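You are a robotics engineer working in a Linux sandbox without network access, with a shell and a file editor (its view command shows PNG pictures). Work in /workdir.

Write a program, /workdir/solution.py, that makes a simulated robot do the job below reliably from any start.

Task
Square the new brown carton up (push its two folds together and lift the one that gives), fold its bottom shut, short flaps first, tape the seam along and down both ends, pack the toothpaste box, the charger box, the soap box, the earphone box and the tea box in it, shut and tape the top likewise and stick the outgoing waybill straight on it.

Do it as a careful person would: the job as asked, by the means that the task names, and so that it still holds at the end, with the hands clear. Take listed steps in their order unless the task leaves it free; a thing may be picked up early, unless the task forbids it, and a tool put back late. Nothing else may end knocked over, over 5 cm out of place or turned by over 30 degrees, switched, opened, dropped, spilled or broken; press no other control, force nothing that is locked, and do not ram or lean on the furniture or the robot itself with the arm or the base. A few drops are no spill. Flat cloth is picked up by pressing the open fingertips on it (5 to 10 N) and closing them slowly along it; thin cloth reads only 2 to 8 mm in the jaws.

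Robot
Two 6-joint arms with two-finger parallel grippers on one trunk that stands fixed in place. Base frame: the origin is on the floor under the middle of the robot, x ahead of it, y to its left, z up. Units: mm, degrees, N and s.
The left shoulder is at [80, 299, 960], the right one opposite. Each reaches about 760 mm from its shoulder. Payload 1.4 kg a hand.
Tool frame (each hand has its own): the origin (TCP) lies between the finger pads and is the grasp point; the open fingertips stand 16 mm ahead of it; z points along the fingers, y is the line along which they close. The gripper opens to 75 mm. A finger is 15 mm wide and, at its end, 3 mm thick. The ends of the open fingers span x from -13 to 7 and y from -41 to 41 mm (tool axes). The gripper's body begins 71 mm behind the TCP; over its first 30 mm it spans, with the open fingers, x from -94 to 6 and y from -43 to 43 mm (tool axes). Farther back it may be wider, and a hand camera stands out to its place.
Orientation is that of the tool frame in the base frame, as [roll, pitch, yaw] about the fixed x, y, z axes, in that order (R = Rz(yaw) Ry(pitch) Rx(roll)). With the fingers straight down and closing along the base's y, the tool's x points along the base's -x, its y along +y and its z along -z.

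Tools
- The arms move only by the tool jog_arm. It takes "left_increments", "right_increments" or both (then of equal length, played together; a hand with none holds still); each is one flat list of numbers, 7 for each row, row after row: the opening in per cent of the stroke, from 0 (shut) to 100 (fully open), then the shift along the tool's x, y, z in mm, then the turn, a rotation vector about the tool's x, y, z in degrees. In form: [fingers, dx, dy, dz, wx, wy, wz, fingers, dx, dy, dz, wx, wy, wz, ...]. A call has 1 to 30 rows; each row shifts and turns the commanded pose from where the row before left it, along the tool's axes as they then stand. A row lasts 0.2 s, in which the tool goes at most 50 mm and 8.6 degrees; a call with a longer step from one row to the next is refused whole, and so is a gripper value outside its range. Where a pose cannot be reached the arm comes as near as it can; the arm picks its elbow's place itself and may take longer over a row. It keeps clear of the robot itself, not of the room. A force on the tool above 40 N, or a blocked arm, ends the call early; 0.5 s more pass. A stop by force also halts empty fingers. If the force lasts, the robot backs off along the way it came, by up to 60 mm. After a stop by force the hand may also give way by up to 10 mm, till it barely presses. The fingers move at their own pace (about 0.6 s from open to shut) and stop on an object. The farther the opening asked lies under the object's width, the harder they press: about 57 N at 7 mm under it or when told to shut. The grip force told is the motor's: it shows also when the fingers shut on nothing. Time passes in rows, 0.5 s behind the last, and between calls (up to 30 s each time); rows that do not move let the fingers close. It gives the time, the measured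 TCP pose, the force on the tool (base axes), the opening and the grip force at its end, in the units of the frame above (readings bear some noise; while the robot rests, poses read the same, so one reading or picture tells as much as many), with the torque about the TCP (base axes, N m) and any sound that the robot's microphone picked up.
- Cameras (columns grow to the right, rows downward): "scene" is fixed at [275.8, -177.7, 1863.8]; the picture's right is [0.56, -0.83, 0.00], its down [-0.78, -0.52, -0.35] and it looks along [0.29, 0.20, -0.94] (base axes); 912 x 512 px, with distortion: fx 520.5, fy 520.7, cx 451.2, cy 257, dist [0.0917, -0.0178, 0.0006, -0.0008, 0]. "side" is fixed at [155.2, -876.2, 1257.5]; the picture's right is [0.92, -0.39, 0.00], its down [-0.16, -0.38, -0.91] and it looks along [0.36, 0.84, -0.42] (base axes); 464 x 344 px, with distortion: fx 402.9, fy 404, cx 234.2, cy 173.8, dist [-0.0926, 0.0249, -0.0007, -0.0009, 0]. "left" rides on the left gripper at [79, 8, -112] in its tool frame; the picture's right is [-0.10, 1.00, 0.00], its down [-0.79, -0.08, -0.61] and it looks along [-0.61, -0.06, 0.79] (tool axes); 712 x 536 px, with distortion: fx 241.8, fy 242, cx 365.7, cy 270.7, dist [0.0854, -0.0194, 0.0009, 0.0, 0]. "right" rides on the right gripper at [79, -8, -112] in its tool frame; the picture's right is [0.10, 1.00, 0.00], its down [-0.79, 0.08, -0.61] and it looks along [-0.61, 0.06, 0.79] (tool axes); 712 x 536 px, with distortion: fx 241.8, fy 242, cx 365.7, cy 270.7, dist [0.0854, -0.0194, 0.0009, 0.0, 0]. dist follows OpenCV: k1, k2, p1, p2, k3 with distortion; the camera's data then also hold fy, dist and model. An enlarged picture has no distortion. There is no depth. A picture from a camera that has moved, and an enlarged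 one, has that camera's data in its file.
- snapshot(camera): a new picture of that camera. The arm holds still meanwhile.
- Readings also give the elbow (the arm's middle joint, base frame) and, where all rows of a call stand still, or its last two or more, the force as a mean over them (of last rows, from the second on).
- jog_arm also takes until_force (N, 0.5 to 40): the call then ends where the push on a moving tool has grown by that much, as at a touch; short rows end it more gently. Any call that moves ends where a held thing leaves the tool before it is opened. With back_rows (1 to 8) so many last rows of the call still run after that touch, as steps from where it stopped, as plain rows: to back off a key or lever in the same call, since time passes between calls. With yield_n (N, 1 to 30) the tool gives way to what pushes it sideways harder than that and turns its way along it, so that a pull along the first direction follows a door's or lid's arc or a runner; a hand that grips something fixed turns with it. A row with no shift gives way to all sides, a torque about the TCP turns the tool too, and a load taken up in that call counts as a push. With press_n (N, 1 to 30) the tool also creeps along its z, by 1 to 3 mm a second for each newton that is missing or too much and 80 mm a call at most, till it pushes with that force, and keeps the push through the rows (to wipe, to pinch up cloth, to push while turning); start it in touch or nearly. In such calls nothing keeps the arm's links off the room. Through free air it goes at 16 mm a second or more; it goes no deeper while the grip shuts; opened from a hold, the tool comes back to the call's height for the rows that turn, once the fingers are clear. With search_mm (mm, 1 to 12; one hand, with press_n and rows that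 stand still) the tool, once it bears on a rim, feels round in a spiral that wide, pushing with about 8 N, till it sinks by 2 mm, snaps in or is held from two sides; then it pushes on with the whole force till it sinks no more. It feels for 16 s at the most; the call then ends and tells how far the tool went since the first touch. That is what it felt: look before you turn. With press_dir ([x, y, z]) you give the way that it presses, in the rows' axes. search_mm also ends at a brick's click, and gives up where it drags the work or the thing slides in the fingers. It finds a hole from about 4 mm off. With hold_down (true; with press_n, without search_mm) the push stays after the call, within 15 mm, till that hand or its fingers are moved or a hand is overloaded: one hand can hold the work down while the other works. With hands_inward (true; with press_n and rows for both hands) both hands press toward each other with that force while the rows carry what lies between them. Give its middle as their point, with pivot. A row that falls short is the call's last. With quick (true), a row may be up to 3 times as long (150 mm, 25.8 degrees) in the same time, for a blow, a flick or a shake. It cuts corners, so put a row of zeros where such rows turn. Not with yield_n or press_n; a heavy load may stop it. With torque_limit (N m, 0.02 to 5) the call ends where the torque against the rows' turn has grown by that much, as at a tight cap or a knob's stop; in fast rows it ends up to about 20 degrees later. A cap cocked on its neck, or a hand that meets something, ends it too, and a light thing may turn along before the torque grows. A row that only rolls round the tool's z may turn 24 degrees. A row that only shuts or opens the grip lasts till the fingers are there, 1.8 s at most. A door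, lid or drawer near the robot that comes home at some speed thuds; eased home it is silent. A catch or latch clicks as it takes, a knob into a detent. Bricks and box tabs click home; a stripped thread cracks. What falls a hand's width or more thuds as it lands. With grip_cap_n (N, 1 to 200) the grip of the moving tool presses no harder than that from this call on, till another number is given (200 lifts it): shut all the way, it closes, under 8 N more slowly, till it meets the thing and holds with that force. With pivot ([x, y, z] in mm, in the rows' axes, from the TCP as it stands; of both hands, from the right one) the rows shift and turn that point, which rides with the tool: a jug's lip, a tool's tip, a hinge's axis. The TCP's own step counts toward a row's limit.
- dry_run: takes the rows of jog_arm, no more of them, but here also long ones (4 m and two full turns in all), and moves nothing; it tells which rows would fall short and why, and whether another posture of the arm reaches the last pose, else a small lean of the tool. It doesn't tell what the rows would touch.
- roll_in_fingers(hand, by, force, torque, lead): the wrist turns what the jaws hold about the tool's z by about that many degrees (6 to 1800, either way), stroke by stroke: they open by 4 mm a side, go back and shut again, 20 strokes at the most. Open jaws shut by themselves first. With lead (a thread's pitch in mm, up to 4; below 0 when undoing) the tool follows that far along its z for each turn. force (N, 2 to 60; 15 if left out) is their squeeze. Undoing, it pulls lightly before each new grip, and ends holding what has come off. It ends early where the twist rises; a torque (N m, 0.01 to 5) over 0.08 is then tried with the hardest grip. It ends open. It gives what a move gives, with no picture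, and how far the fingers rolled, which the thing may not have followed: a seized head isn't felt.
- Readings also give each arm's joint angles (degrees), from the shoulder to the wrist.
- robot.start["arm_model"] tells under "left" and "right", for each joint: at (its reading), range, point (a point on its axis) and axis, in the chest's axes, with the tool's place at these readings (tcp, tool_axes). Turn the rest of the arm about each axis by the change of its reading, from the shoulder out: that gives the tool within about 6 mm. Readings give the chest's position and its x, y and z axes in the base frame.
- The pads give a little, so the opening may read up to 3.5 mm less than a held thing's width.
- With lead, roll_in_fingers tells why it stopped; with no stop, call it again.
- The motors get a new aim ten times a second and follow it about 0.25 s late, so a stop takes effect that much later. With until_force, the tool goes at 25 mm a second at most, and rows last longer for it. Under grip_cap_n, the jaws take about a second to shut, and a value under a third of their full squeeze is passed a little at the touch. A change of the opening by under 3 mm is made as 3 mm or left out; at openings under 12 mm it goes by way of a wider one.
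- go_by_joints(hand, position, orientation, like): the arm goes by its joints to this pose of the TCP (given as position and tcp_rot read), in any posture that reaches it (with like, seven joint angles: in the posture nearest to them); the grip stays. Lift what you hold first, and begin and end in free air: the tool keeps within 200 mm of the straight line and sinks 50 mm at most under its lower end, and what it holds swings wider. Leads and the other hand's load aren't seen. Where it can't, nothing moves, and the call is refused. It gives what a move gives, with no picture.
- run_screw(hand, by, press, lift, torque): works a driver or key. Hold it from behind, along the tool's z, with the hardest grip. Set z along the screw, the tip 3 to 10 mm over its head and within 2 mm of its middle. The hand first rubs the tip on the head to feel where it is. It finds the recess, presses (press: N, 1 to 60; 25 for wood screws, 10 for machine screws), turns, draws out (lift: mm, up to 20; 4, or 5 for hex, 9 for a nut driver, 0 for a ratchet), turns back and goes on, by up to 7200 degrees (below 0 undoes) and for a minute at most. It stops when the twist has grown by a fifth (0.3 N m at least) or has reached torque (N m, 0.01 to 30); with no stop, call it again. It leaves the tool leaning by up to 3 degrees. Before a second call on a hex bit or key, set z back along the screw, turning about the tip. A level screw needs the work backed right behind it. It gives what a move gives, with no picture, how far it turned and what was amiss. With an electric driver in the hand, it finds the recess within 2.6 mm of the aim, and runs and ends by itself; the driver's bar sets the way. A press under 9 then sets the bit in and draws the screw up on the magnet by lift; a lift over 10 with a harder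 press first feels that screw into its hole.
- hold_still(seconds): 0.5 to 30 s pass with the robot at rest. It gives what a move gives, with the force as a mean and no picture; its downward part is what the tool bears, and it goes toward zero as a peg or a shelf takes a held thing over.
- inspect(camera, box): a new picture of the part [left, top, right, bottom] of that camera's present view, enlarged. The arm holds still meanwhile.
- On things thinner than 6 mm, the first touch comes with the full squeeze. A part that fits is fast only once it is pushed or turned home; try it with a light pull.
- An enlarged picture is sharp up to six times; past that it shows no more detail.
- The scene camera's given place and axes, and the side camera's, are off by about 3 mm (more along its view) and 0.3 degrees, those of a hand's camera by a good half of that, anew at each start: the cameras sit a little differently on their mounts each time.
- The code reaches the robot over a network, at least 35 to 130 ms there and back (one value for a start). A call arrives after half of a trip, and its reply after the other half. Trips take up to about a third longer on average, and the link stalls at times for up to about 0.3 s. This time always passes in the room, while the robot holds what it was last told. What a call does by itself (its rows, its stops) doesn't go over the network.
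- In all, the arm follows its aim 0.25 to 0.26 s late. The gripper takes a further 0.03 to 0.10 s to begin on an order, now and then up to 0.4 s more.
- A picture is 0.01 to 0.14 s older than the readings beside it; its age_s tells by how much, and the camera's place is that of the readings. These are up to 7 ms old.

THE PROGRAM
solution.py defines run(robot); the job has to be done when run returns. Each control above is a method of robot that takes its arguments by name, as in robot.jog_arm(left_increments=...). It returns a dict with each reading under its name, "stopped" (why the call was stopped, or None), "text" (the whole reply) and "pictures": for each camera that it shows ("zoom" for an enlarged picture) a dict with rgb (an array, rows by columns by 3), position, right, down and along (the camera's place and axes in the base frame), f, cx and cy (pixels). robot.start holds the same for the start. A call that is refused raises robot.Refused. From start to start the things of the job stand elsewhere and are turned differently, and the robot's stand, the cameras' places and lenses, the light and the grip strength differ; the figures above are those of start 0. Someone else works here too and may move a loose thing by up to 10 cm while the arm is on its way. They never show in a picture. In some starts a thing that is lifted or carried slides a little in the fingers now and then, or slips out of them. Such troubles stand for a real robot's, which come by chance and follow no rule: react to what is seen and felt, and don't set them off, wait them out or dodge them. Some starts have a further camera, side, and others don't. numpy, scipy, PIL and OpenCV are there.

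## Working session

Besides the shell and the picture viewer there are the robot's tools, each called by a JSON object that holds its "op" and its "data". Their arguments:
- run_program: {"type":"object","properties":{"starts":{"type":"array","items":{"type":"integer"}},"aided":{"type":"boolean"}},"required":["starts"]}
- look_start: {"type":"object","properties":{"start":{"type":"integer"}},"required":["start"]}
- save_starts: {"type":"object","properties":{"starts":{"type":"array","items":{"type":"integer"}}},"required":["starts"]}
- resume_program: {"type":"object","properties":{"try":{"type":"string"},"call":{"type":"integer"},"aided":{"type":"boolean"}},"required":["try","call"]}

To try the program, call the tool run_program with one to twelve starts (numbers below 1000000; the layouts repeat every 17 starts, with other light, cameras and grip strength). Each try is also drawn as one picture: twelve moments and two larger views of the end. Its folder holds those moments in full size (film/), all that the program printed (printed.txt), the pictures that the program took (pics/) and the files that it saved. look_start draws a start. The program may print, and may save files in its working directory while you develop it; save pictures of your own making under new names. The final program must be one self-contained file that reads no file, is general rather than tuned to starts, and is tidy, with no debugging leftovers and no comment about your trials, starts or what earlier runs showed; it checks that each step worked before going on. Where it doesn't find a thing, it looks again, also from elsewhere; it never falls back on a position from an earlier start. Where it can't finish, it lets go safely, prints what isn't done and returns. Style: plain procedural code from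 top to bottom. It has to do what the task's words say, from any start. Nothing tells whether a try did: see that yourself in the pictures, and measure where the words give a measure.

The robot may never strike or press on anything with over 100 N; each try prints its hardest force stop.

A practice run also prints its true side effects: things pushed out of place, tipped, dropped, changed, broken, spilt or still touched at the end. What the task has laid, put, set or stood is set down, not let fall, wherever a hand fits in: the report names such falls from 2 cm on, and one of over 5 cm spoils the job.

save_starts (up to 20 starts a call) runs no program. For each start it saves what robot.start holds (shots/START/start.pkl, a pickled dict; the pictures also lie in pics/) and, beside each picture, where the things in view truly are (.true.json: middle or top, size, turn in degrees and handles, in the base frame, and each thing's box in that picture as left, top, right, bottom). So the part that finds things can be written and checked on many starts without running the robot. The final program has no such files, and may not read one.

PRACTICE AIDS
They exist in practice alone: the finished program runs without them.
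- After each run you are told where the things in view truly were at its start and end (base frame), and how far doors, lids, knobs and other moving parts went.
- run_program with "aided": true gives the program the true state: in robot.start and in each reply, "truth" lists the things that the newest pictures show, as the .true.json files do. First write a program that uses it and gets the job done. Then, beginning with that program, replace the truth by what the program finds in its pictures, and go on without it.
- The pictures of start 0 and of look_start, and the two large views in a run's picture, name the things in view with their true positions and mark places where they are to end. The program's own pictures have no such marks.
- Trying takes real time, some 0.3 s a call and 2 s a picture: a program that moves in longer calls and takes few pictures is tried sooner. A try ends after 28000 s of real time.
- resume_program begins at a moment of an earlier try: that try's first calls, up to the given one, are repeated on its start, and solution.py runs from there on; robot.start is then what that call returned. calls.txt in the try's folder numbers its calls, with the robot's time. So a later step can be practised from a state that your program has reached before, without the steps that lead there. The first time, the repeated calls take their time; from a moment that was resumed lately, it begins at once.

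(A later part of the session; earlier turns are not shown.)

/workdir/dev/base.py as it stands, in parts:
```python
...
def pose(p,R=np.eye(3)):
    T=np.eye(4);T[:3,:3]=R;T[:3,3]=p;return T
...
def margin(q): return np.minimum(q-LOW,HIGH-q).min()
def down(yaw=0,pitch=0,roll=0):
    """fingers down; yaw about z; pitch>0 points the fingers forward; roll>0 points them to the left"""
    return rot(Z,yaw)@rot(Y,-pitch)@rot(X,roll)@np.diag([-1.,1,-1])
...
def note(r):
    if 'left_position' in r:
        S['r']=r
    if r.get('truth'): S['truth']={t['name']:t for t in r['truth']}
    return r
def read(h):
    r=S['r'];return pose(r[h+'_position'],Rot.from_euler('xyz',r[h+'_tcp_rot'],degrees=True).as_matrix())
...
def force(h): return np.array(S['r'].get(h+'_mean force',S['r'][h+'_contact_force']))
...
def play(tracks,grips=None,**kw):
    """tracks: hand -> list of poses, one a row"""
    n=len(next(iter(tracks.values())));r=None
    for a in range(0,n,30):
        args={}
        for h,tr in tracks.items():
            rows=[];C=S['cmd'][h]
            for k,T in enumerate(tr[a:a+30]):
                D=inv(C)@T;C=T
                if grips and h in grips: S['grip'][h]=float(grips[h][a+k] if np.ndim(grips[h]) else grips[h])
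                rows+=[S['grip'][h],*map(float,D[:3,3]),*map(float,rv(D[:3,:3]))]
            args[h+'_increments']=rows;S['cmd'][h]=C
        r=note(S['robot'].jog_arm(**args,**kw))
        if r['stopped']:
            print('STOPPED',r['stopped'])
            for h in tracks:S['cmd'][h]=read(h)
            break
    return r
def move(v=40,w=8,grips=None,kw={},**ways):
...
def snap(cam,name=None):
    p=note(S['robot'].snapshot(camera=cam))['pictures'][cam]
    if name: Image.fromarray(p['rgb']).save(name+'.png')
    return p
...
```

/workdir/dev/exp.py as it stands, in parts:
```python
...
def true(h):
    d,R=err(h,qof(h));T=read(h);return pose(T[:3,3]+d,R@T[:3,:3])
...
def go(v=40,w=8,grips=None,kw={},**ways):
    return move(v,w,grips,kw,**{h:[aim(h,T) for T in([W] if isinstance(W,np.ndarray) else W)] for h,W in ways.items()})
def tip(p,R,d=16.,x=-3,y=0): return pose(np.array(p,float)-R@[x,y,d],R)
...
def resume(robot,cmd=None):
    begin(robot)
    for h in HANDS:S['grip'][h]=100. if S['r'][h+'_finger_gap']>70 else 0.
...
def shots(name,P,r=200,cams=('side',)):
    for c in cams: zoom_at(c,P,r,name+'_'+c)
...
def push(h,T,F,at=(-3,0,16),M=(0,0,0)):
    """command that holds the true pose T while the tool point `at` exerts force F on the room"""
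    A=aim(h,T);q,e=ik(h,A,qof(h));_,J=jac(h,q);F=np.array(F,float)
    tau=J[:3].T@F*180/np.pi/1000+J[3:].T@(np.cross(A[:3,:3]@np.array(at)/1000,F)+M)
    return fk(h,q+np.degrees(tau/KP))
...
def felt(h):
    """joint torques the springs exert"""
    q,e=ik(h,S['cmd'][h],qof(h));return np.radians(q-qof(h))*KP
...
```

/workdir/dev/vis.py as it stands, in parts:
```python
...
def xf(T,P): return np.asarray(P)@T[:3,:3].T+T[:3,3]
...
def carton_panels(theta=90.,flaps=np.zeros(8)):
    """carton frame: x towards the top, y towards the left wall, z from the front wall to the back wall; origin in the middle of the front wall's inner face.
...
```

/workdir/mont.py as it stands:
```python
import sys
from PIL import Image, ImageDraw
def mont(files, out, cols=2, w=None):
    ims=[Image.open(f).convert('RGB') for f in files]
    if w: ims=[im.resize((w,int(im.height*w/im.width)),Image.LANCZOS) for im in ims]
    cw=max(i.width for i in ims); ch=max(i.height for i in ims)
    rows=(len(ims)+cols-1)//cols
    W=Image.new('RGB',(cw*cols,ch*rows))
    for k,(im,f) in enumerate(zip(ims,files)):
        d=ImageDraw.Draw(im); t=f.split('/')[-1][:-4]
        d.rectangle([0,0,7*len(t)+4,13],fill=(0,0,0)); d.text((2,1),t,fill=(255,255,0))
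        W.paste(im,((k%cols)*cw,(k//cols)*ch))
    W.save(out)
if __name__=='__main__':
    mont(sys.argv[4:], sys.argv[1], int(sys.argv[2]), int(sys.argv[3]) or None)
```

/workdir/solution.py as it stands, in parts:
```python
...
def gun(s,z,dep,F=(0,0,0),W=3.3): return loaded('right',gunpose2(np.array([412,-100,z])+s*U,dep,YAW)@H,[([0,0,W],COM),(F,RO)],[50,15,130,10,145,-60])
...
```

View /workdir/view/m.png

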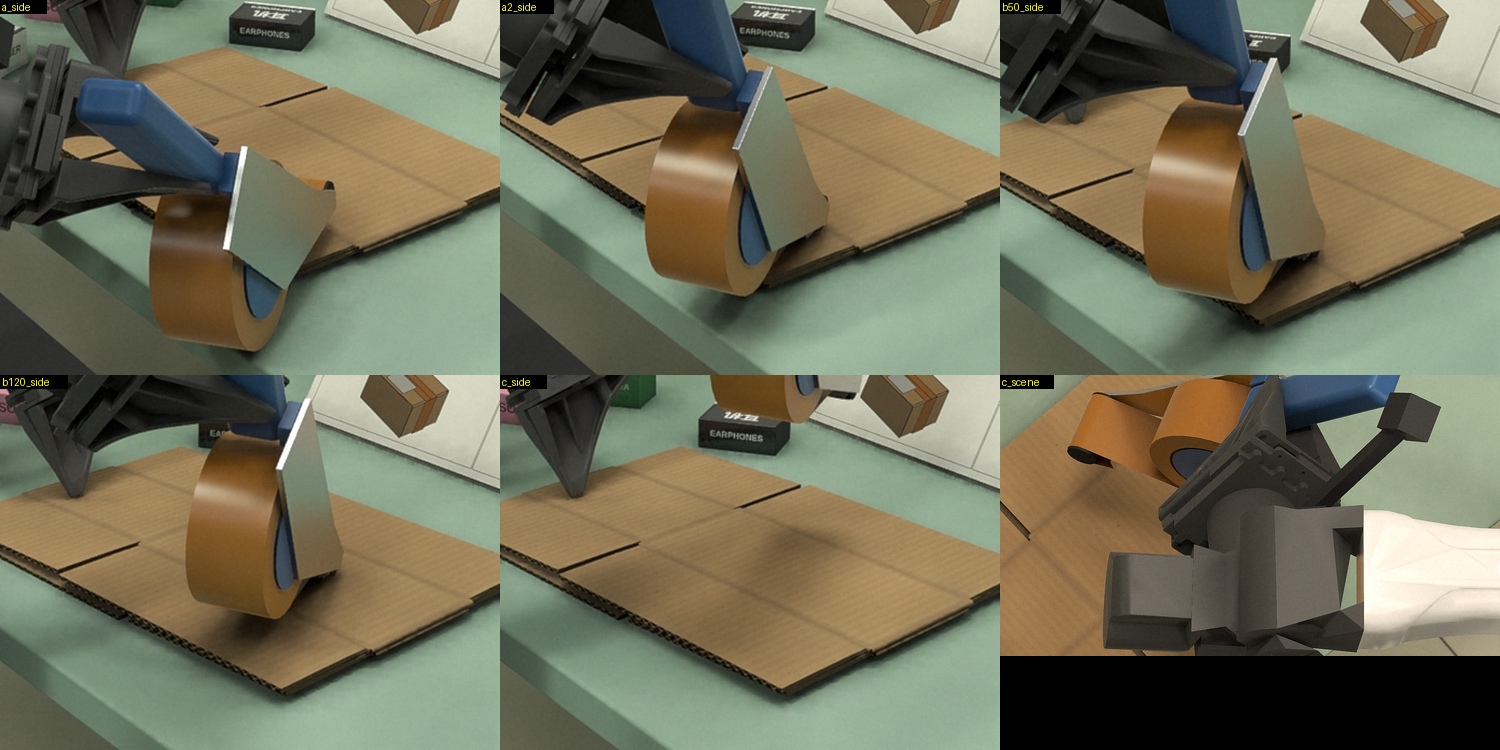

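```bash
cd /workdir
cat > an8.py <<'E'
import sys; sys.path.insert(0,'dev')
from exp import *
for z in (780,810,840,880,920,960,1000):
    row=[]
    for r in (250,300,350,400,450,500,550,600):
        ok=[]
        q=None
        for p in range(-60,101,5):
            q,e=ik('right',pose([60+r,-300,z],down(0,p)),[0,20,100,0,90,0])
            if e<1 and margin(q)>2: ok.append(p)
        row.append('%4d..%3d'%(min(ok),max(ok)) if ok else '    -    ')
    print(z,*row)
E
python an8.py; python - <<'E'
import json,glob,numpy as np
for s in range(17):
    T={}
    for f in glob.glob(f'/workdir/shots/{s}/pics/*.true.json'):
        for t in json.load(open(f)): T[t['name']]=t
    c=T['new brown carton'];g=T.get('blue tape gun',{});w=T.get('outgoing waybill',{})
    print(s,c['centre'][:2],c['yaw'],'gun',g.get('centre'),g.get('yaw'),'wb',w.get('centre'),w.get('yaw'),[ (n[:3],*map(int,T[n]['centre'][:2])) for n in T if n.endswith('box')])
E
```

```text
780  -45.. 40  -35.. 60  -25.. 65  -15.. 70   -5.. 75    5.. 80   15.. 85   30.. 90
810  -45.. 45  -35.. 60  -25.. 65  -15.. 70   -5.. 75    5.. 80   20.. 85   30.. 90
840  -40.. 50  -30.. 60  -20.. 70  -10.. 75   -5.. 80    5.. 85   20.. 90   30.. 95
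880  -30.. 55  -25.. 65  -15.. 75  -10.. 80    0.. 85   10.. 85   20.. 90   35.. 95
920  -25.. 65  -15.. 70  -10.. 85   -5.. 85    5.. 90   15.. 90   25.. 95   35..100
960  -15.. 75  -10.. 80   -5.. 90    5.. 90   10.. 95   20.. 95   30..100   40..100
1000   -5.. 85    0.. 85    5..100   10..100   15..100   25..100   35..100   45..100Traceback (most recent call last):
  File "<stdin>", line 5, in <module>
TypeError: string indices must be integers, not 'str'
```

```bash
cd /workdir; cat > dev/truths.py <<'E'
import json,glob
def truths(s):
    T={}
    for f in sorted(glob.glob(f'/workdir/shots/{s}/pics/*.true.json')):
        d=json.load(open(f))
        for t in (d if isinstance(d,list) else d['things']): T[t['name']]=t
    return T
E
python - <<'E'
import sys; sys.path.insert(0,'/workdir/dev')
from truths import *
for s in range(17):
    T=truths(s)
    c=T['new brown carton'];g=T.get('blue tape gun',{});w=T.get('outgoing waybill',{})
    f=lambda t:(*map(int,t['centre'][:2]),int(t['yaw'])) if t else None
    print(s,f(c),'gun',f(g),'wb',f(w),*['%s %d,%d'%(n[:3],*T[n]['centre'][:2]) for n in T if n.endswith('box')])
E
python mont.py view/m.png 4 480 $(for s in 1 2 3 4 5 6 7 8 9 10 11 12 13 14 15 16; do echo shots/$s/pics/000_scene.png; done)
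```

```text
0 (505, 99, -68) gun None wb (545, -448, -69) too 484,305 cha 617,342 soa 493,398 ear 725,379 tea 676,196Traceback (most recent call last):
  File "<stdin>", line 5, in <module>
KeyError: 'new brown carton'
```

View /workdir/view/m.png

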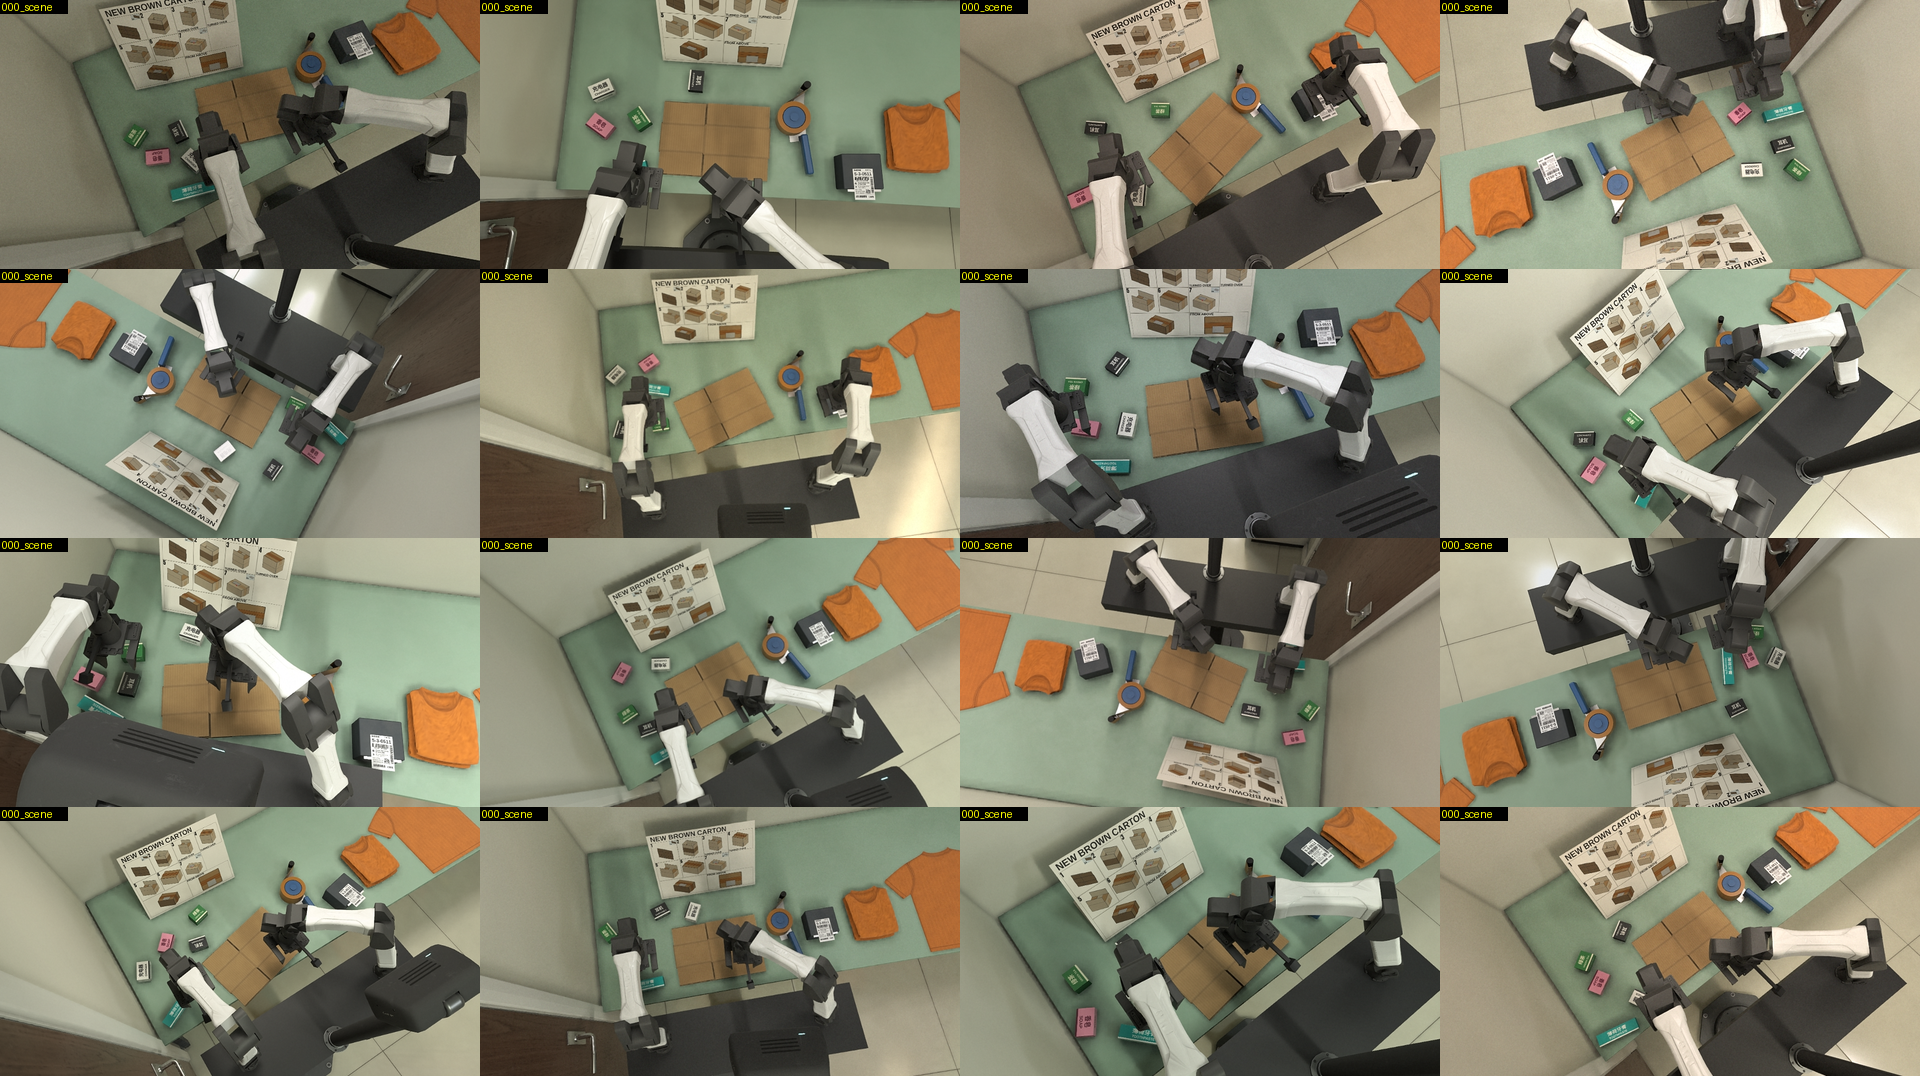

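```bash
cd /workdir; cat runs/012_start16/calls.txt | tail -6; cat >> dev/exp.py <<'E'
PANELS=['','back wall','left wall','right wall']+[f'{s} {e} flap' for e in('bottom','top') for s in('front','back','left','right')]
def carton_truth(T0=None,fresh=True):
    if fresh:
        seen={}
        for c in ('scene','side'):
            try: snap(c);seen.update(S['truth'])
            except Exception as e: pass
        S['truth']=seen
    t=S['truth'];P=[t.get(('new brown carton '+n).strip()) for n in PANELS]
    fl=np.array([p['now'] if p else np.nan for p in P[4:]])
    th=P[2]['now'] if P[2] else P[3]['now'] if P[3] else 180-P[1]['now'] if P[1] else S.get('theta',90.)
    C=carton_panels(th,np.nan_to_num(fl)).mean(1);k=[i for i,p in enumerate(P) if p]
    A=C[k];B=np.array([P[i]['centre'] for i in k])
    R=Rot.align_vectors(B-B.mean(0),A-A.mean(0))[0].as_matrix();T=pose(B.mean(0)-R@A.mean(0),R)
    S['theta']=th;S['carton']=T;S['flaps']=fl
    return T,th,fl
def report(tag,fresh=True):
    T,th,fl=carton_truth(fresh=fresh);mid=xf(T,[0,-75*np.cos(np.radians(th)),75*np.sin(np.radians(th))])
    print(tag,'th',th,'mid',mid,'X',(T[:3,0]*100).round(),'Y',(T[:3,1]*100).round(),'fl',fl.round(),*[f"{h[0]}F{force(h).round()}" for h in HANDS])
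    return T,th,fl
def frame(z,y):
    z=np.array(z,float)/np.linalg.norm(z);y=np.array(y,float);y-=z*(y@z);y/=np.linalg.norm(y);return np.array([np.cross(y,z),y,z]).T
E
cat > an8.py <<'E'
import sys; sys.path.insert(0,'dev')
from exp import *
def pinch(T,th,h,beta,s=75,depth=20):
    d=np.array([0,-np.cos(np.radians(th)),np.sin(np.radians(th))]);n=np.cross(d,X)
    p=np.array([-47-75+depth,SIDE[h]*110,0])+s*d+SIDE[h]*1.75*n
    return T@pose(p,frame(np.cos(np.radians(beta))*X-np.sin(np.radians(beta))*d,n))
T=pose([502,108,753.5],rot(Z,-1.5))
for beta in (20,30,40):
  for th in (42,90,140):
    print(beta,th,*[f"{h} {ik(h,pinch(T,th,h,beta),[0,20,100,0,90,0])}" for h in HANDS])
for c in ((420,40),(380,20),(450,0)):
 for beta in (0,10,20):
  for th in (90,140):
   for yaw in (0,30,-30):
    d=np.array([0,-np.cos(np.radians(th)),np.sin(np.radians(th))])
    R=rot(Z,yaw)@rot(Y,90);T=pose(np.r_[c,876]-R@(75*d),R)
    print(c,beta,th,yaw,*["%s %d"%(h,(lambda r:margin(r[0]) if r[1]<1 else -r[1])(ik(h,pinch(T,th,h,beta),[0,20,100,0,90,0]))) for h in HANDS],end=' | ')
   print()
E
python an8.py
```

```text
19 24.2 s jog_arm
20 29.7 s hold_still
21 32.5 s jog_arm
22 38.0 s hold_still
23 38.1 s snapshot
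24 38.2 s inspect
20 42 left (array([ 45.7,  42.9, 147. , -75.2, 146.8, -28.7]), np.float64(0.01569102865121789)) right (array([ 42.2,  47.2, 152.6, -88. , 117.8,  56.9]), np.float64(34.71098483732016))
20 90 left (array([ 20.1,  22.3, 165.6, -76.9, 107.5,   6.6]), np.float64(0.01706753726883987)) right (array([ 57.1,  33. , 128.1, -36.2, 143.3,  29.2]), np.float64(0.01886485902085852))
20 140 left (array([-15.9,  50.3, 164.6, -88. ,  57.8,  43.4]), np.float64(99.33615766649986)) right (array([ 65.4,  60. ,  83.6,   6.3, 165.3,   7.3]), np.float64(0.015768179304930532))
30 42 left (array([ 45.5,  35.6, 139.3, -42.4, 150.3, -13.5]), np.float64(0.0020151344754971295)) right (array([ 36.6,  40.3, 152.8, -82.9, 104. ,  57.1]), np.float64(0.0013620524349079956))
30 90 left (array([ 18.6,  10.8, 159.5, -49.1, 104.8,   8.8]), np.float64(0.005888975085113463)) right (array([ 54.5,  29.5, 122.1, -15.6, 135.9,  36.6]), np.float64(0.004330132317171906))
30 140 left (array([-18.5,  40.3, 158.1, -83.3,  49. ,  36.8]), np.float64(0.003168694701059858)) right (array([ 64.2,  70. ,  56. ,  52.7, 161.2,  34.6]), np.float64(0.005855326307332146))
40 42 left (array([ 44.5,  34.1, 127.9, -10.6, 150.7,   2.6]), np.float64(0.01955357292840774)) right (array([ 31.3,  34.4, 150.8, -69.7,  90.7,  55.8]), np.float64(0.007301672191277151))
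40 90 left (array([ 17.1,   6.9, 151. , -26.8, 101.9,  10.2]), np.float64(0.0019982884132766035)) right (array([ 51.7,  28.9, 114.7,   0.8, 127.8,  40.7]), np.float64(0.0010791296798815932))
40 140 left (array([-19.8,  31.9, 151.4, -55.6,  42.5,  27.6]), np.float64(0.0004489332321548459)) right (array([ 62.6,  89.1,  14. ,  88. , 154.7,  46.4]), np.float64(5.168021808247886))
(420, 40) 0 90 0 left 0 right -74 | (420, 40) 0 90 30 left 8 right -55 | (420, 40) 0 90 -30 left -41 right 4 | 
(420, 40) 0 140 0 left 4 right -85 | (420, 40) 0 140 30 left 11 right -49 | (420, 40) 0 140 -30 left -52 right -1 | 
(420, 40) 10 90 0 left -132 right -84 | (420, 40) 10 90 30 left 1 right -89 | (420, 40) 10 90 -30 left -87 right -8 | 
(420, 40) 10 140 0 left 0 right -92 | (420, 40) 10 140 30 left 15 right -74 | (420, 40) 10 140 -30 left -71 right -133 | 
(420, 40) 20 90 0 left -159 right -87 | (420, 40) 20 90 30 left -30 right -119 | (420, 40) 20 90 -30 left -122 right -45 | 
(420, 40) 20 140 0 left -28 right -88 | (420, 40) 20 140 30 left 18 right -97 | (420, 40) 20 140 -30 left -107 right -162 | 
(380, 20) 0 90 0 left 5 right 2 | (380, 20) 0 90 30 left 10 right -44 | (380, 20) 0 90 -30 left -66 right 9 | 
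(380, 20) 0 140 0 left 8 right 1 | (380, 20) 0 140 30 left 10 right -83 | (380, 20) 0 140 -30 left -25 right 6 | 
(380, 20) 10 90 0 left -44 right -76 | (380, 20) 10 90 30 left 5 right -63 | (380, 20) 10 90 -30 left -79 right 4 | 
(380, 20) 10 140 0 left 5 right -131 | (380, 20) 10 140 30 left 15 right -74 | (380, 20) 10 140 -30 left -125 right -32 | 
(380, 20) 20 90 0 left -178 right -144 | (380, 20) 20 90 30 left 0 right -111 | (380, 20) 20 90 -30 left -100 right -1 | 
(380, 20) 20 140 0 left 1 right -176 | (380, 20) 20 140 30 left 20 right -74 | (380, 20) 20 140 -30 left -90 right -183 | 
(450, 0) 0 90 0 left -88 right -88 | (450, 0) 0 90 30 left 3 right -58 | (450, 0) 0 90 -30 left -58 right 3 | 
(450, 0) 0 140 0 left -18 right -94 | (450, 0) 0 140 30 left 8 right -55 | (450, 0) 0 140 -30 left -57 right -5 | 
(450, 0) 10 90 0 left -66 right -66 | (450, 0) 10 90 30 left -25 right -88 | (450, 0) 10 90 -30 left -88 right -25 | 
(450, 0) 10 140 0 left -51 right -64 | (450, 0) 10 140 30 left 13 right -75 | (450, 0) 10 140 -30 left -80 right -140 | 
(450, 0) 20 90 0 left -110 right -110 | (450, 0) 20 90 30 left -87 right -117 | (450, 0) 20 90 -30 left -117 right -87 | 
(450, 0) 20 140 0 left -102 right -107 | (450, 0) 20 140 30 left 17 right -93 | (450, 0) 20 140 -30 left -102 right -177 | 
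```

```bash
cd /workdir; cat >> dev/exp.py <<'E'
def pinch(T,th,h,beta,s=75,depth=20,end=-1):
    d=np.array([0,-np.cos(np.radians(th)),np.sin(np.radians(th))]);n=np.cross(d,X)
    p=np.array([end*(47+75-depth),SIDE[h]*110,0])+s*d+SIDE[h]*1.75*n
    return T@pose(p,frame(-end*np.cos(np.radians(beta))*X-np.sin(np.radians(beta))*d,n))
def gaps(): return [S['r'][h+'_finger_gap'] for h in HANDS],[S['r'][h+'_grip_force'] for h in HANDS]
E
cat > solution.py <<'E'
import sys; sys.path.insert(0,'/workdir/dev')
from exp import *
def run(robot):
    resume(robot)
    go(left=tip([480,250,900],down(0,15,-20)),right=tip([470,-200,920],down(0,15,0)))
    T,th,fl=report('rest')
    B=33;P={h:pinch(T,th,h,B) for h in HANDS}
    go(grips={'left':45,'right':45},**{h:[pose(P[h][:3,3]+[-90,0,110],P[h][:3,:3]),P[h]@pose([0,0,-70])] for h in HANDS})
    go(v=10,**P);report('at')
    play({h:[S['cmd'][h]]*3 for h in HANDS},{h:0 for h in HANDS});print(gaps())
    shots('a',[450,50,830],230,('side','scene'))
    def to(a,b):
        go(v=10,w=3,**{h:[pinch(T,t,h,B) for t in np.linspace(a,b,int(abs(a-b)/10)+2)[1:]] for h in HANDS})
        report('cmd%d'%b);print('   spring',*[(felt(h)*100).round() for h in HANDS],*[S['r'][h+'_wrist_torque'] for h in HANDS])
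    to(th,90);to(90,140)
    shots('b',[450,150,830],230,('side','scene'))
    to(140,90)
    play({h:[S['cmd'][h]]*3 for h in HANDS},{h:60 for h in HANDS});report('open')
    note(robot.hold_still(seconds=10));report('later')
E
```

```text
(no output)
```

{"op": "resume_program", "data": {"try": "012_start16", "call": 22, "aided": true}}

```text
start 16: the program ran to its end; ended at 73 s after 29 calls; force stops 0; side effects: none; picture: runs/018_start16/film.png
truly, at the start (base frame, mm): new brown carton middle [500.0, 110.0, 752.0], turned -90.0 degrees; toothpaste box middle [378.0, 442.0, 767.0], turned -103.0 degrees; new brown carton inside top [455.0, 110.0, 828.0], turned -90.0 degrees; charger box middle [420.0, 312.0, 767.0], turned 28.0 degrees; soap box middle [568.0, 400.0, 765.0], turned 120.0 degrees; earphone box middle [683.0, 219.0, 764.0], turned 124.0 degrees; tea box middle [666.0, 398.0, 770.0], turned -55.0 degrees; outgoing waybill middle [490.0, -405.0, 825.0], turned -90.0 degrees; new brown carton back bottom flap middle [411.0, -40.0, 761.0], turned to 0.0 degrees (shut 90.0, open 0.0); new brown carton left bottom flap middle [415.0, 145.0, 758.0], turned to 0.0 degrees (shut 90.0, open 0.0); new brown carton right bottom flap middle [415.0, -75.0, 754.0], turned to -0.0 degrees (shut 90.0, open 0.0); new brown carton front bottom flap middle [411.0, 110.0, 752.0], turned to 0.0 degrees (shut 90.0, open 0.0); new brown carton left wall middle [500.0, 145.0, 758.0], turned to 2.0 degrees (shut 90.0, open 0.0); new brown carton back wall middle [500.0, -40.0, 761.0], turned to 178.0 degrees (shut 90.0, open 0.0); new brown carton right wall middle [500.0, -75.0, 754.0], turned to 2.0 degrees (shut 90.0, open 0.0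); door lever middle [189.0, 572.0, 1021.0], turned to -0.0 degrees (shut 0.0, open 40.0)
truly, at the end (base frame, mm): new brown carton middle [522.0, 116.0, 752.0], turned -90.0 degrees; toothpaste box middle [378.0, 442.0, 767.0], turned -103.0 degrees; new brown carton inside top [477.0, 116.0, 828.0], turned -90.0 degrees; charger box middle [420.0, 312.0, 767.0], turned 28.0 degrees; soap box middle [568.0, 400.0, 765.0], turned 120.0 degrees; earphone box middle [683.0, 219.0, 764.0], turned 124.0 degrees; tea box middle [666.0, 398.0, 770.0], turned -55.0 degrees; outgoing waybill middle [490.0, -405.0, 825.0], turned -90.0 degrees; new brown carton back bottom flap middle [432.0, -1.0, 849.0], turned to 0.1 degrees (shut 90.0, open 0.0); new brown carton left bottom flap middle [437.0, 168.0, 802.0], turned to 0.1 degrees (shut 90.0, open 0.0); new brown carton right bottom flap middle [436.0, -54.0, 799.0], turned to -0.0 degrees (shut 90.0, open 0.0); new brown carton back wall middle [521.0, -2.0, 849.0], turned to 141.6 degrees (shut 90.0, open 0.0); new brown carton left wall middle [522.0, 168.0, 802.0], turned to 38.4 degrees (shut 90.0, open 0.0); new brown carton front bottom flap middle [433.0, 116.0, 752.0], turned to 0.2 degrees (shut 90.0, open 0.0); new brown carton right wall middle [521.0, -54.0, 799.0], turned to 38.4 degrees (shut 90.0, open 0.0); new brown carton left top flap middle [607.0, 168.0, 802.0], turned to 0.0 degrees (shut 90.0, open 0.0)
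truly, parts that move: new brown carton back bottom flap turns from 90 (shut) to 0 (open) degrees: 0 at the start, -0.4 to 0.1 on the way, 0.1 at the end; new brown carton left bottom flap turns from 90 (shut) to 0 (open) degrees: 0 at the start, 0 to 0.1 on the way, 0.1 at the end; new brown carton right bottom flap turns from 90 (shut) to 0 (open) degrees: -0 at the start, -0 to -0 on the way, -0 at the end; new brown carton front bottom flap turns from 90 (shut) to 0 (open) degrees: 0 at the start, 0 to 0.2 on the way, 0.2 at the end; new brown carton left wall turns from 90 (shut) to 0 (open) degrees: 2 at the start, 2 to 54.4 on the way, 38.4 at the end; new brown carton back wall turns from 90 (shut) to 0 (open) degrees: 178 at the start, 125.6 to 178 on the way, 141.6 at the end; new brown carton right wall turns from 90 (shut) to 0 (open) degrees: 2 at the start, 2 to 54.4 on the way, 38.4 at the end; door lever turns from 0 (shut) to 40 (open) degrees: -0 at the start, -0 to -0 on the way, -0 at the end
rest th 41.8 mid [501.1  51.7 803.7] X [100.  -2.  -0.] Y [  2. 100.   0.] fl [nan  0.  0. -0. nan nan  0. nan] lF[-0. -1. -2.] rF[-6. -0. -4.]
at th 40.6 mid [513.8  55.2 802.5] X [100.  -2.  -0.] Y [  2. 100.   0.] fl [ 0.  0.  0. -0. nan nan  0. nan] lF[-2. -1.  4.] rF[-3. -1.  3.]
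([0.0, 0.0], [42.0, 41.3])
cmd90 th 40.9 mid [521.3  59.1 802.7] X [100.  -1.   0.] Y [  1. 100.   0.] fl [ 0. -0.  0. -0. nan nan  0. nan] lF[ 2. -2. -3.] rF[-2. -7. -1.]
   spring [  94. 1214.  -20. -168.   -1.   28.] [-521. 1343.  418. -229.  -37.  -67.] [0.07, -0.09, 0.03] [0.11, -0.02, 0.06]
cmd140 th 40.9 mid [521.3  59.1 802.8] X [100.  -0.   0.] Y [  0. 100.   0.] fl [ 0. -0.  0. -0. nan  0. nan nan] lF[-1. -1.  4.] rF[-1. -9.  1.]
   spring [ 276. 1597. -382. -194.   13.   52.] [-391.  352. 1341. -295.    7. -119.] [0.04, 0.12, 0.05] [0.04, 0.05, 0.02]
cmd90 th 38.4 mid [521.3  57.  800.6] X [100.  -0.   0.] Y [  0. 100.   0.] fl [ 0.  0.  0. -0. nan nan  0. nan] lF[-1.  1. -4.] rF[ 2.  4. -1.]
   spring [ 150. 1354. -145. -163.   16.   14.] [-591. 1106.  600. -259.  -56.  -55.] [-0.11, -0.09, -0.08] [-0.1, -0.01, 0.0]
open th 38.4 mid [521.3  57.  800.6] X [100.  -0.   0.] Y [  0. 100.   0.] fl [ 0.  0.  0. -0. nan nan  0. nan] lF[-1.  1. -1.] rF[ 1.  4. -1.]
later th 38.4 mid [521.3  57.  800.6] X [100.  -0.   0.] Y [  0. 100.   0.] fl [ 0.  0.  0. -0. nan nan  0. nan] lF[-1.  1. -1.] rF[ 1.  3. -1.]
```

```bash
cd /workdir; R=runs/018_start16; python mont.py view/m.png 2 600 $R/a_side.png $R/a_scene.png $R/b_side.png $R/b_scene.png
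```

```text
(no output)
```

View /workdir/view/m.png

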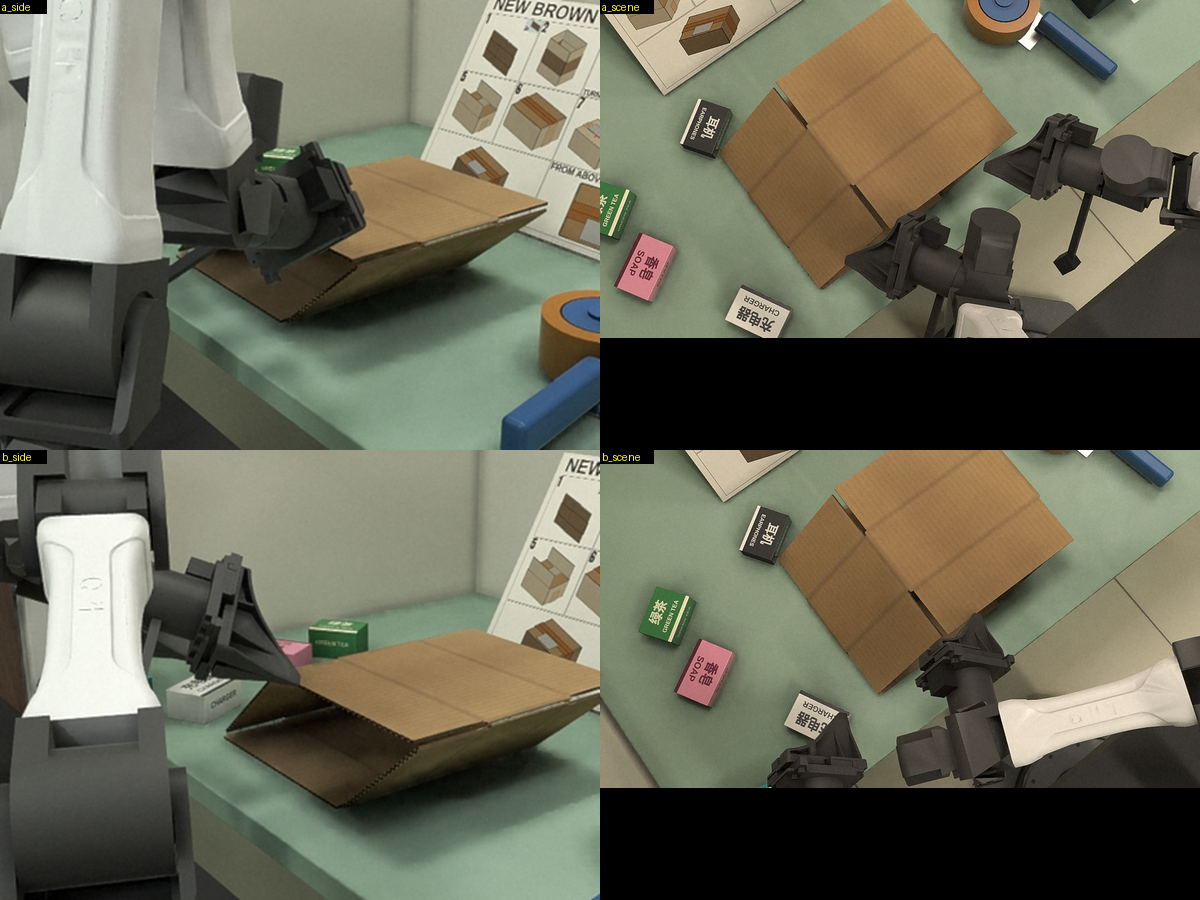

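```bash
cd /workdir; cat > solution.py <<'E'
import sys; sys.path.insert(0,'/workdir/dev')
from exp import *
def odd():
    print([l for l in S['r']['text'].split('\n') if not l.startswith(('left_','right_','chest','clock'))],*[(felt(h)).round(1) for h in HANDS],*[qof(h) for h in HANDS])
def run(robot):
    resume(robot)
    go(left=tip([480,250,900],down(0,15,-20)),right=tip([470,-200,920],down(0,15,0)));odd()
    T,th,fl=report('rest')
    B=33;P={h:pinch(T,th,h,B) for h in HANDS}
    go(grips={'left':45,'right':45},**{h:[pose(P[h][:3,3]+[-90,0,110],P[h][:3,:3])] for h in HANDS});odd()
    go(grips={'left':45,'right':45},**{h:[P[h]@pose([0,0,-70])] for h in HANDS});odd()
    print(S['r'].keys())
E
```

```text
(no output)
```

{"op": "resume_program", "data": {"try": "012_start16", "call": 22, "aided": true}}

```text
start 16: the program ran to its end; ended at 43 s after 5 calls; force stops 0; side effects: none; picture: runs/019_start16/film.png
truly, at the start (base frame, mm): new brown carton middle [500.0, 110.0, 752.0], turned -90.0 degrees; toothpaste box middle [378.0, 442.0, 767.0], turned -103.0 degrees; new brown carton inside top [455.0, 110.0, 828.0], turned -90.0 degrees; charger box middle [420.0, 312.0, 767.0], turned 28.0 degrees; soap box middle [568.0, 400.0, 765.0], turned 120.0 degrees; earphone box middle [683.0, 219.0, 764.0], turned 124.0 degrees; tea box middle [666.0, 398.0, 770.0], turned -55.0 degrees; outgoing waybill middle [490.0, -405.0, 825.0], turned -90.0 degrees; new brown carton back bottom flap middle [411.0, -40.0, 761.0], turned to 0.0 degrees (shut 90.0, open 0.0); new brown carton left bottom flap middle [415.0, 145.0, 758.0], turned to 0.0 degrees (shut 90.0, open 0.0); new brown carton right bottom flap middle [415.0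, -75.0, 754.0], turned to -0.0 degrees (shut 90.0, open 0.0); new brown carton front bottom flap middle [411.0, 110.0, 752.0], turned to 0.0 degrees (shut 90.0, open 0.0); new brown carton left wall middle [500.0, 145.0, 758.0], turned to 2.0 degrees (shut 90.0, open 0.0); new brown carton back wall middle [500.0, -40.0, 761.0], turned to 178.0 degrees (shut 90.0, open 0.0); new brown carton right wall middle [500.0, -75.0, 754.0], turned to 2.0 degrees (shut 90.0, open 0.0); door lever middle [189.0, 572.0, 1021.0], turned to -0.0 degrees (shut 0.0, open 40.0)
truly, at the end (base frame, mm): new brown carton middle [502.0, 108.0, 752.0], turned -91.0 degrees; toothpaste box middle [378.0, 442.0, 767.0], turned -103.0 degrees; new brown carton inside top [458.0, 109.0, 828.0], turned -91.0 degrees; charger box middle [420.0, 312.0, 767.0], turned 28.0 degrees; soap box middle [568.0, 400.0, 765.0], turned 120.0 degrees; earphone box middle [683.0, 219.0, 764.0], turned 124.0 degrees; tea box middle [666.0, 398.0, 770.0], turned -55.0 degrees; outgoing waybill middle [490.0, -405.0, 825.0], turned -90.0 degrees; new brown carton left bottom flap middle [419.0, 165.0, 805.0], turned to 0.0 degrees (shut 90.0, open 0.0); new brown carton back bottom flap middle [411.0, -2.0, 856.0], turned to 0.0 degrees (shut 90.0, open 0.0); new brown carton right bottom flap middle [414.0, -58.0, 802.0], turned to -0.0 degrees (shut 90.0, open 0.0); new brown carton front bottom flap middle [414.0, 109.0, 752.0], turned to 0.2 degrees (shut 90.0, open 0.0); new brown carton left wall middle [504.0, 163.0, 805.0], turned to 41.8 degrees (shut 90.0, open 0.0); new brown carton back wall middle [500.0, -4.0, 856.0], turned to 138.2 degrees (shut 90.0, open 0.0); new brown carton right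 wall middle [499.0, -60.0, 802.0], turned to 41.8 degrees (shut 90.0, open 0.0); new brown carton left top flap middle [588.0, 161.0, 805.0], turned to 0.0 degrees (shut 90.0, open 0.0)
truly, parts that move: new brown carton back bottom flap turns from 90 (shut) to 0 (open) degrees: 0 at the start, 0 to 0 on the way, 0 at the end; new brown carton left bottom flap turns from 90 (shut) to 0 (open) degrees: 0 at the start, 0 to 0 on the way, 0 at the end; new brown carton right bottom flap turns from 90 (shut) to 0 (open) degrees: -0 at the start, -0 to -0 on the way, -0 at the end; new brown carton front bottom flap turns from 90 (shut) to 0 (open) degrees: 0 at the start, 0 to 0.2 on the way, 0.2 at the end; new brown carton left wall turns from 90 (shut) to 0 (open) degrees: 2 at the start, 2 to 54.4 on the way, 41.8 at the end; new brown carton back wall turns from 90 (shut) to 0 (open) degrees: 178 at the start, 125.6 to 178 on the way, 138.2 at the end; new brown carton right wall turns from 90 (shut) to 0 (open) degrees: 2 at the start, 2 to 54.4 on the way, 41.8 at the end; door lever turns from 0 (shut) to 40 (open) degrees: -0 at the start, -0 to -0 on the way, -0 at the end
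["left joints allow a turn about the tool's z of: [120.0, -120.0]", "right joints allow a turn about the tool's z of: [100.0, -130.0]"] [ 0.3 -1.7 -1.8  0.2 -0.   0.1] [ 0.6  0.8 -3.4  0.4  0.1  0.1] [-2.  32.1 82.7 54.5 69.8 -1.6] [12.8 26.8 82.4 55.5 91.3 13.8]
rest th 41.8 mid [501.1  51.7 803.7] X [100.  -2.  -0.] Y [  2. 100.   0.] fl [nan  0.  0. -0. nan nan  0. nan] lF[-0. -1. -2.] rF[-6. -0. -4.]
["left joints allow a turn about the tool's z of: [150.0, -100.0]", "right joints allow a turn about the tool's z of: [50.0, -70.0]"] [-0.5 -1.2 -0.4  0.   0.1 -0.1] [ 1.7  2.5 -0.2  0.   0.3  0.2] [ 59.8   6.7 134.6  26.9 157.6  22.2] [ 47.  -13.7 165.9 -41.5 109.   62.2]
["right hand out of reach, approached as far as the arm can: row 2 (row 2: the arm would meet the robot's body; short by 27.0 mm and 0.0 degrees)", "left joints allow a turn about the tool's z of: [90.0, -100.0]", "right joints allow a turn about the tool's z of: [50.0, 0.0]"] [-1.5 10.3 -2.4 -1.4 -0.1 -0.5] [-9.2 41.8 -0.7 -5.  -1.1 -0.4] [ 58.1  19.8 134.   10.4 157.6  18.3] [ 43.1  -1.2 169.2 -57.7 105.9  61.2]
dict_keys(['stopped', 'text', 'clock', 'left_position', 'left_tcp_rot', 'left_contact_force', 'left_wrist_torque', 'left_finger_gap', 'left_grip_force', 'left_joint angles', 'left_elbow', 'right_position', 'right_tcp_rot', 'right_contact_force', 'right_wrist_torque', 'right_finger_gap', 'right_grip_force', 'right_joint angles', 'right_elbow', 'right hand out of reach, approached as far as the arm can', "left joints allow a turn about the tool's z of", "right joints allow a turn about the tool's z of", 'chest position', 'chest axes', 'truth', 'pictures'])
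```

```bash
cd /workdir
python - <<'E'
import re
s=open('/workdir/dev/base.py').read()
s=s.replace("""        if r['stopped']:
""","""        if 'out of reach' in r['text']: raise RuntimeError([l for l in r['text'].split('\\n') if 'out of reach' in l])
        if r['stopped']:
""")
open('/workdir/dev/base.py','w').write(s)
E
cat > solution.py <<'E'
import sys; sys.path.insert(0,'/workdir/dev')
from exp import *
def run(robot):
    resume(robot)
    T,th,fl=report('rest')
    RV=down(0,15,20)
    def vee(th,F=(0,0,0),up=0):
        t=np.radians(th);K=xf(T,[-5,-110-150*np.cos(t),150*np.sin(t)+3.5])
        return push('right',tip(K+[0,15,up],RV,y=20),F)
    RL=down(0,15,-35)
    move(right=vee(th,up=50),grips={'right':53})
    move(v=10,right=vee(th),left=push('left',tip([490,220,746],RL),[0,-3,0]))
    shots('a',[500,0,830],200,('side',))
    for t,F in((60,(0,1,-1)),(80,(0,2,-3)),(97,(0,2,-6))):
        move(v=10,right=vee(t,F));report('cmd%d'%t)
    go(v=20,left=[tip([470,260,790],RL),tip([330,300,900],down(0,15,-10))]);report('left away')
    last=97
    for top in(115,130,145):
        move(v=10,right=[vee(t,(0,0,-3)) for t in np.linspace(last,top,5)]);report('cmd%d'%top)
        last=top
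    shots('b',[500,150,830],200,('side',))
    for t in(130,115,100,90):
        move(v=10,right=vee(t,up=3 if t>90 else 40));report('back%d'%t)
    note(robot.hold_still(seconds=20));report('later')
E
```

```text
(no output)
```

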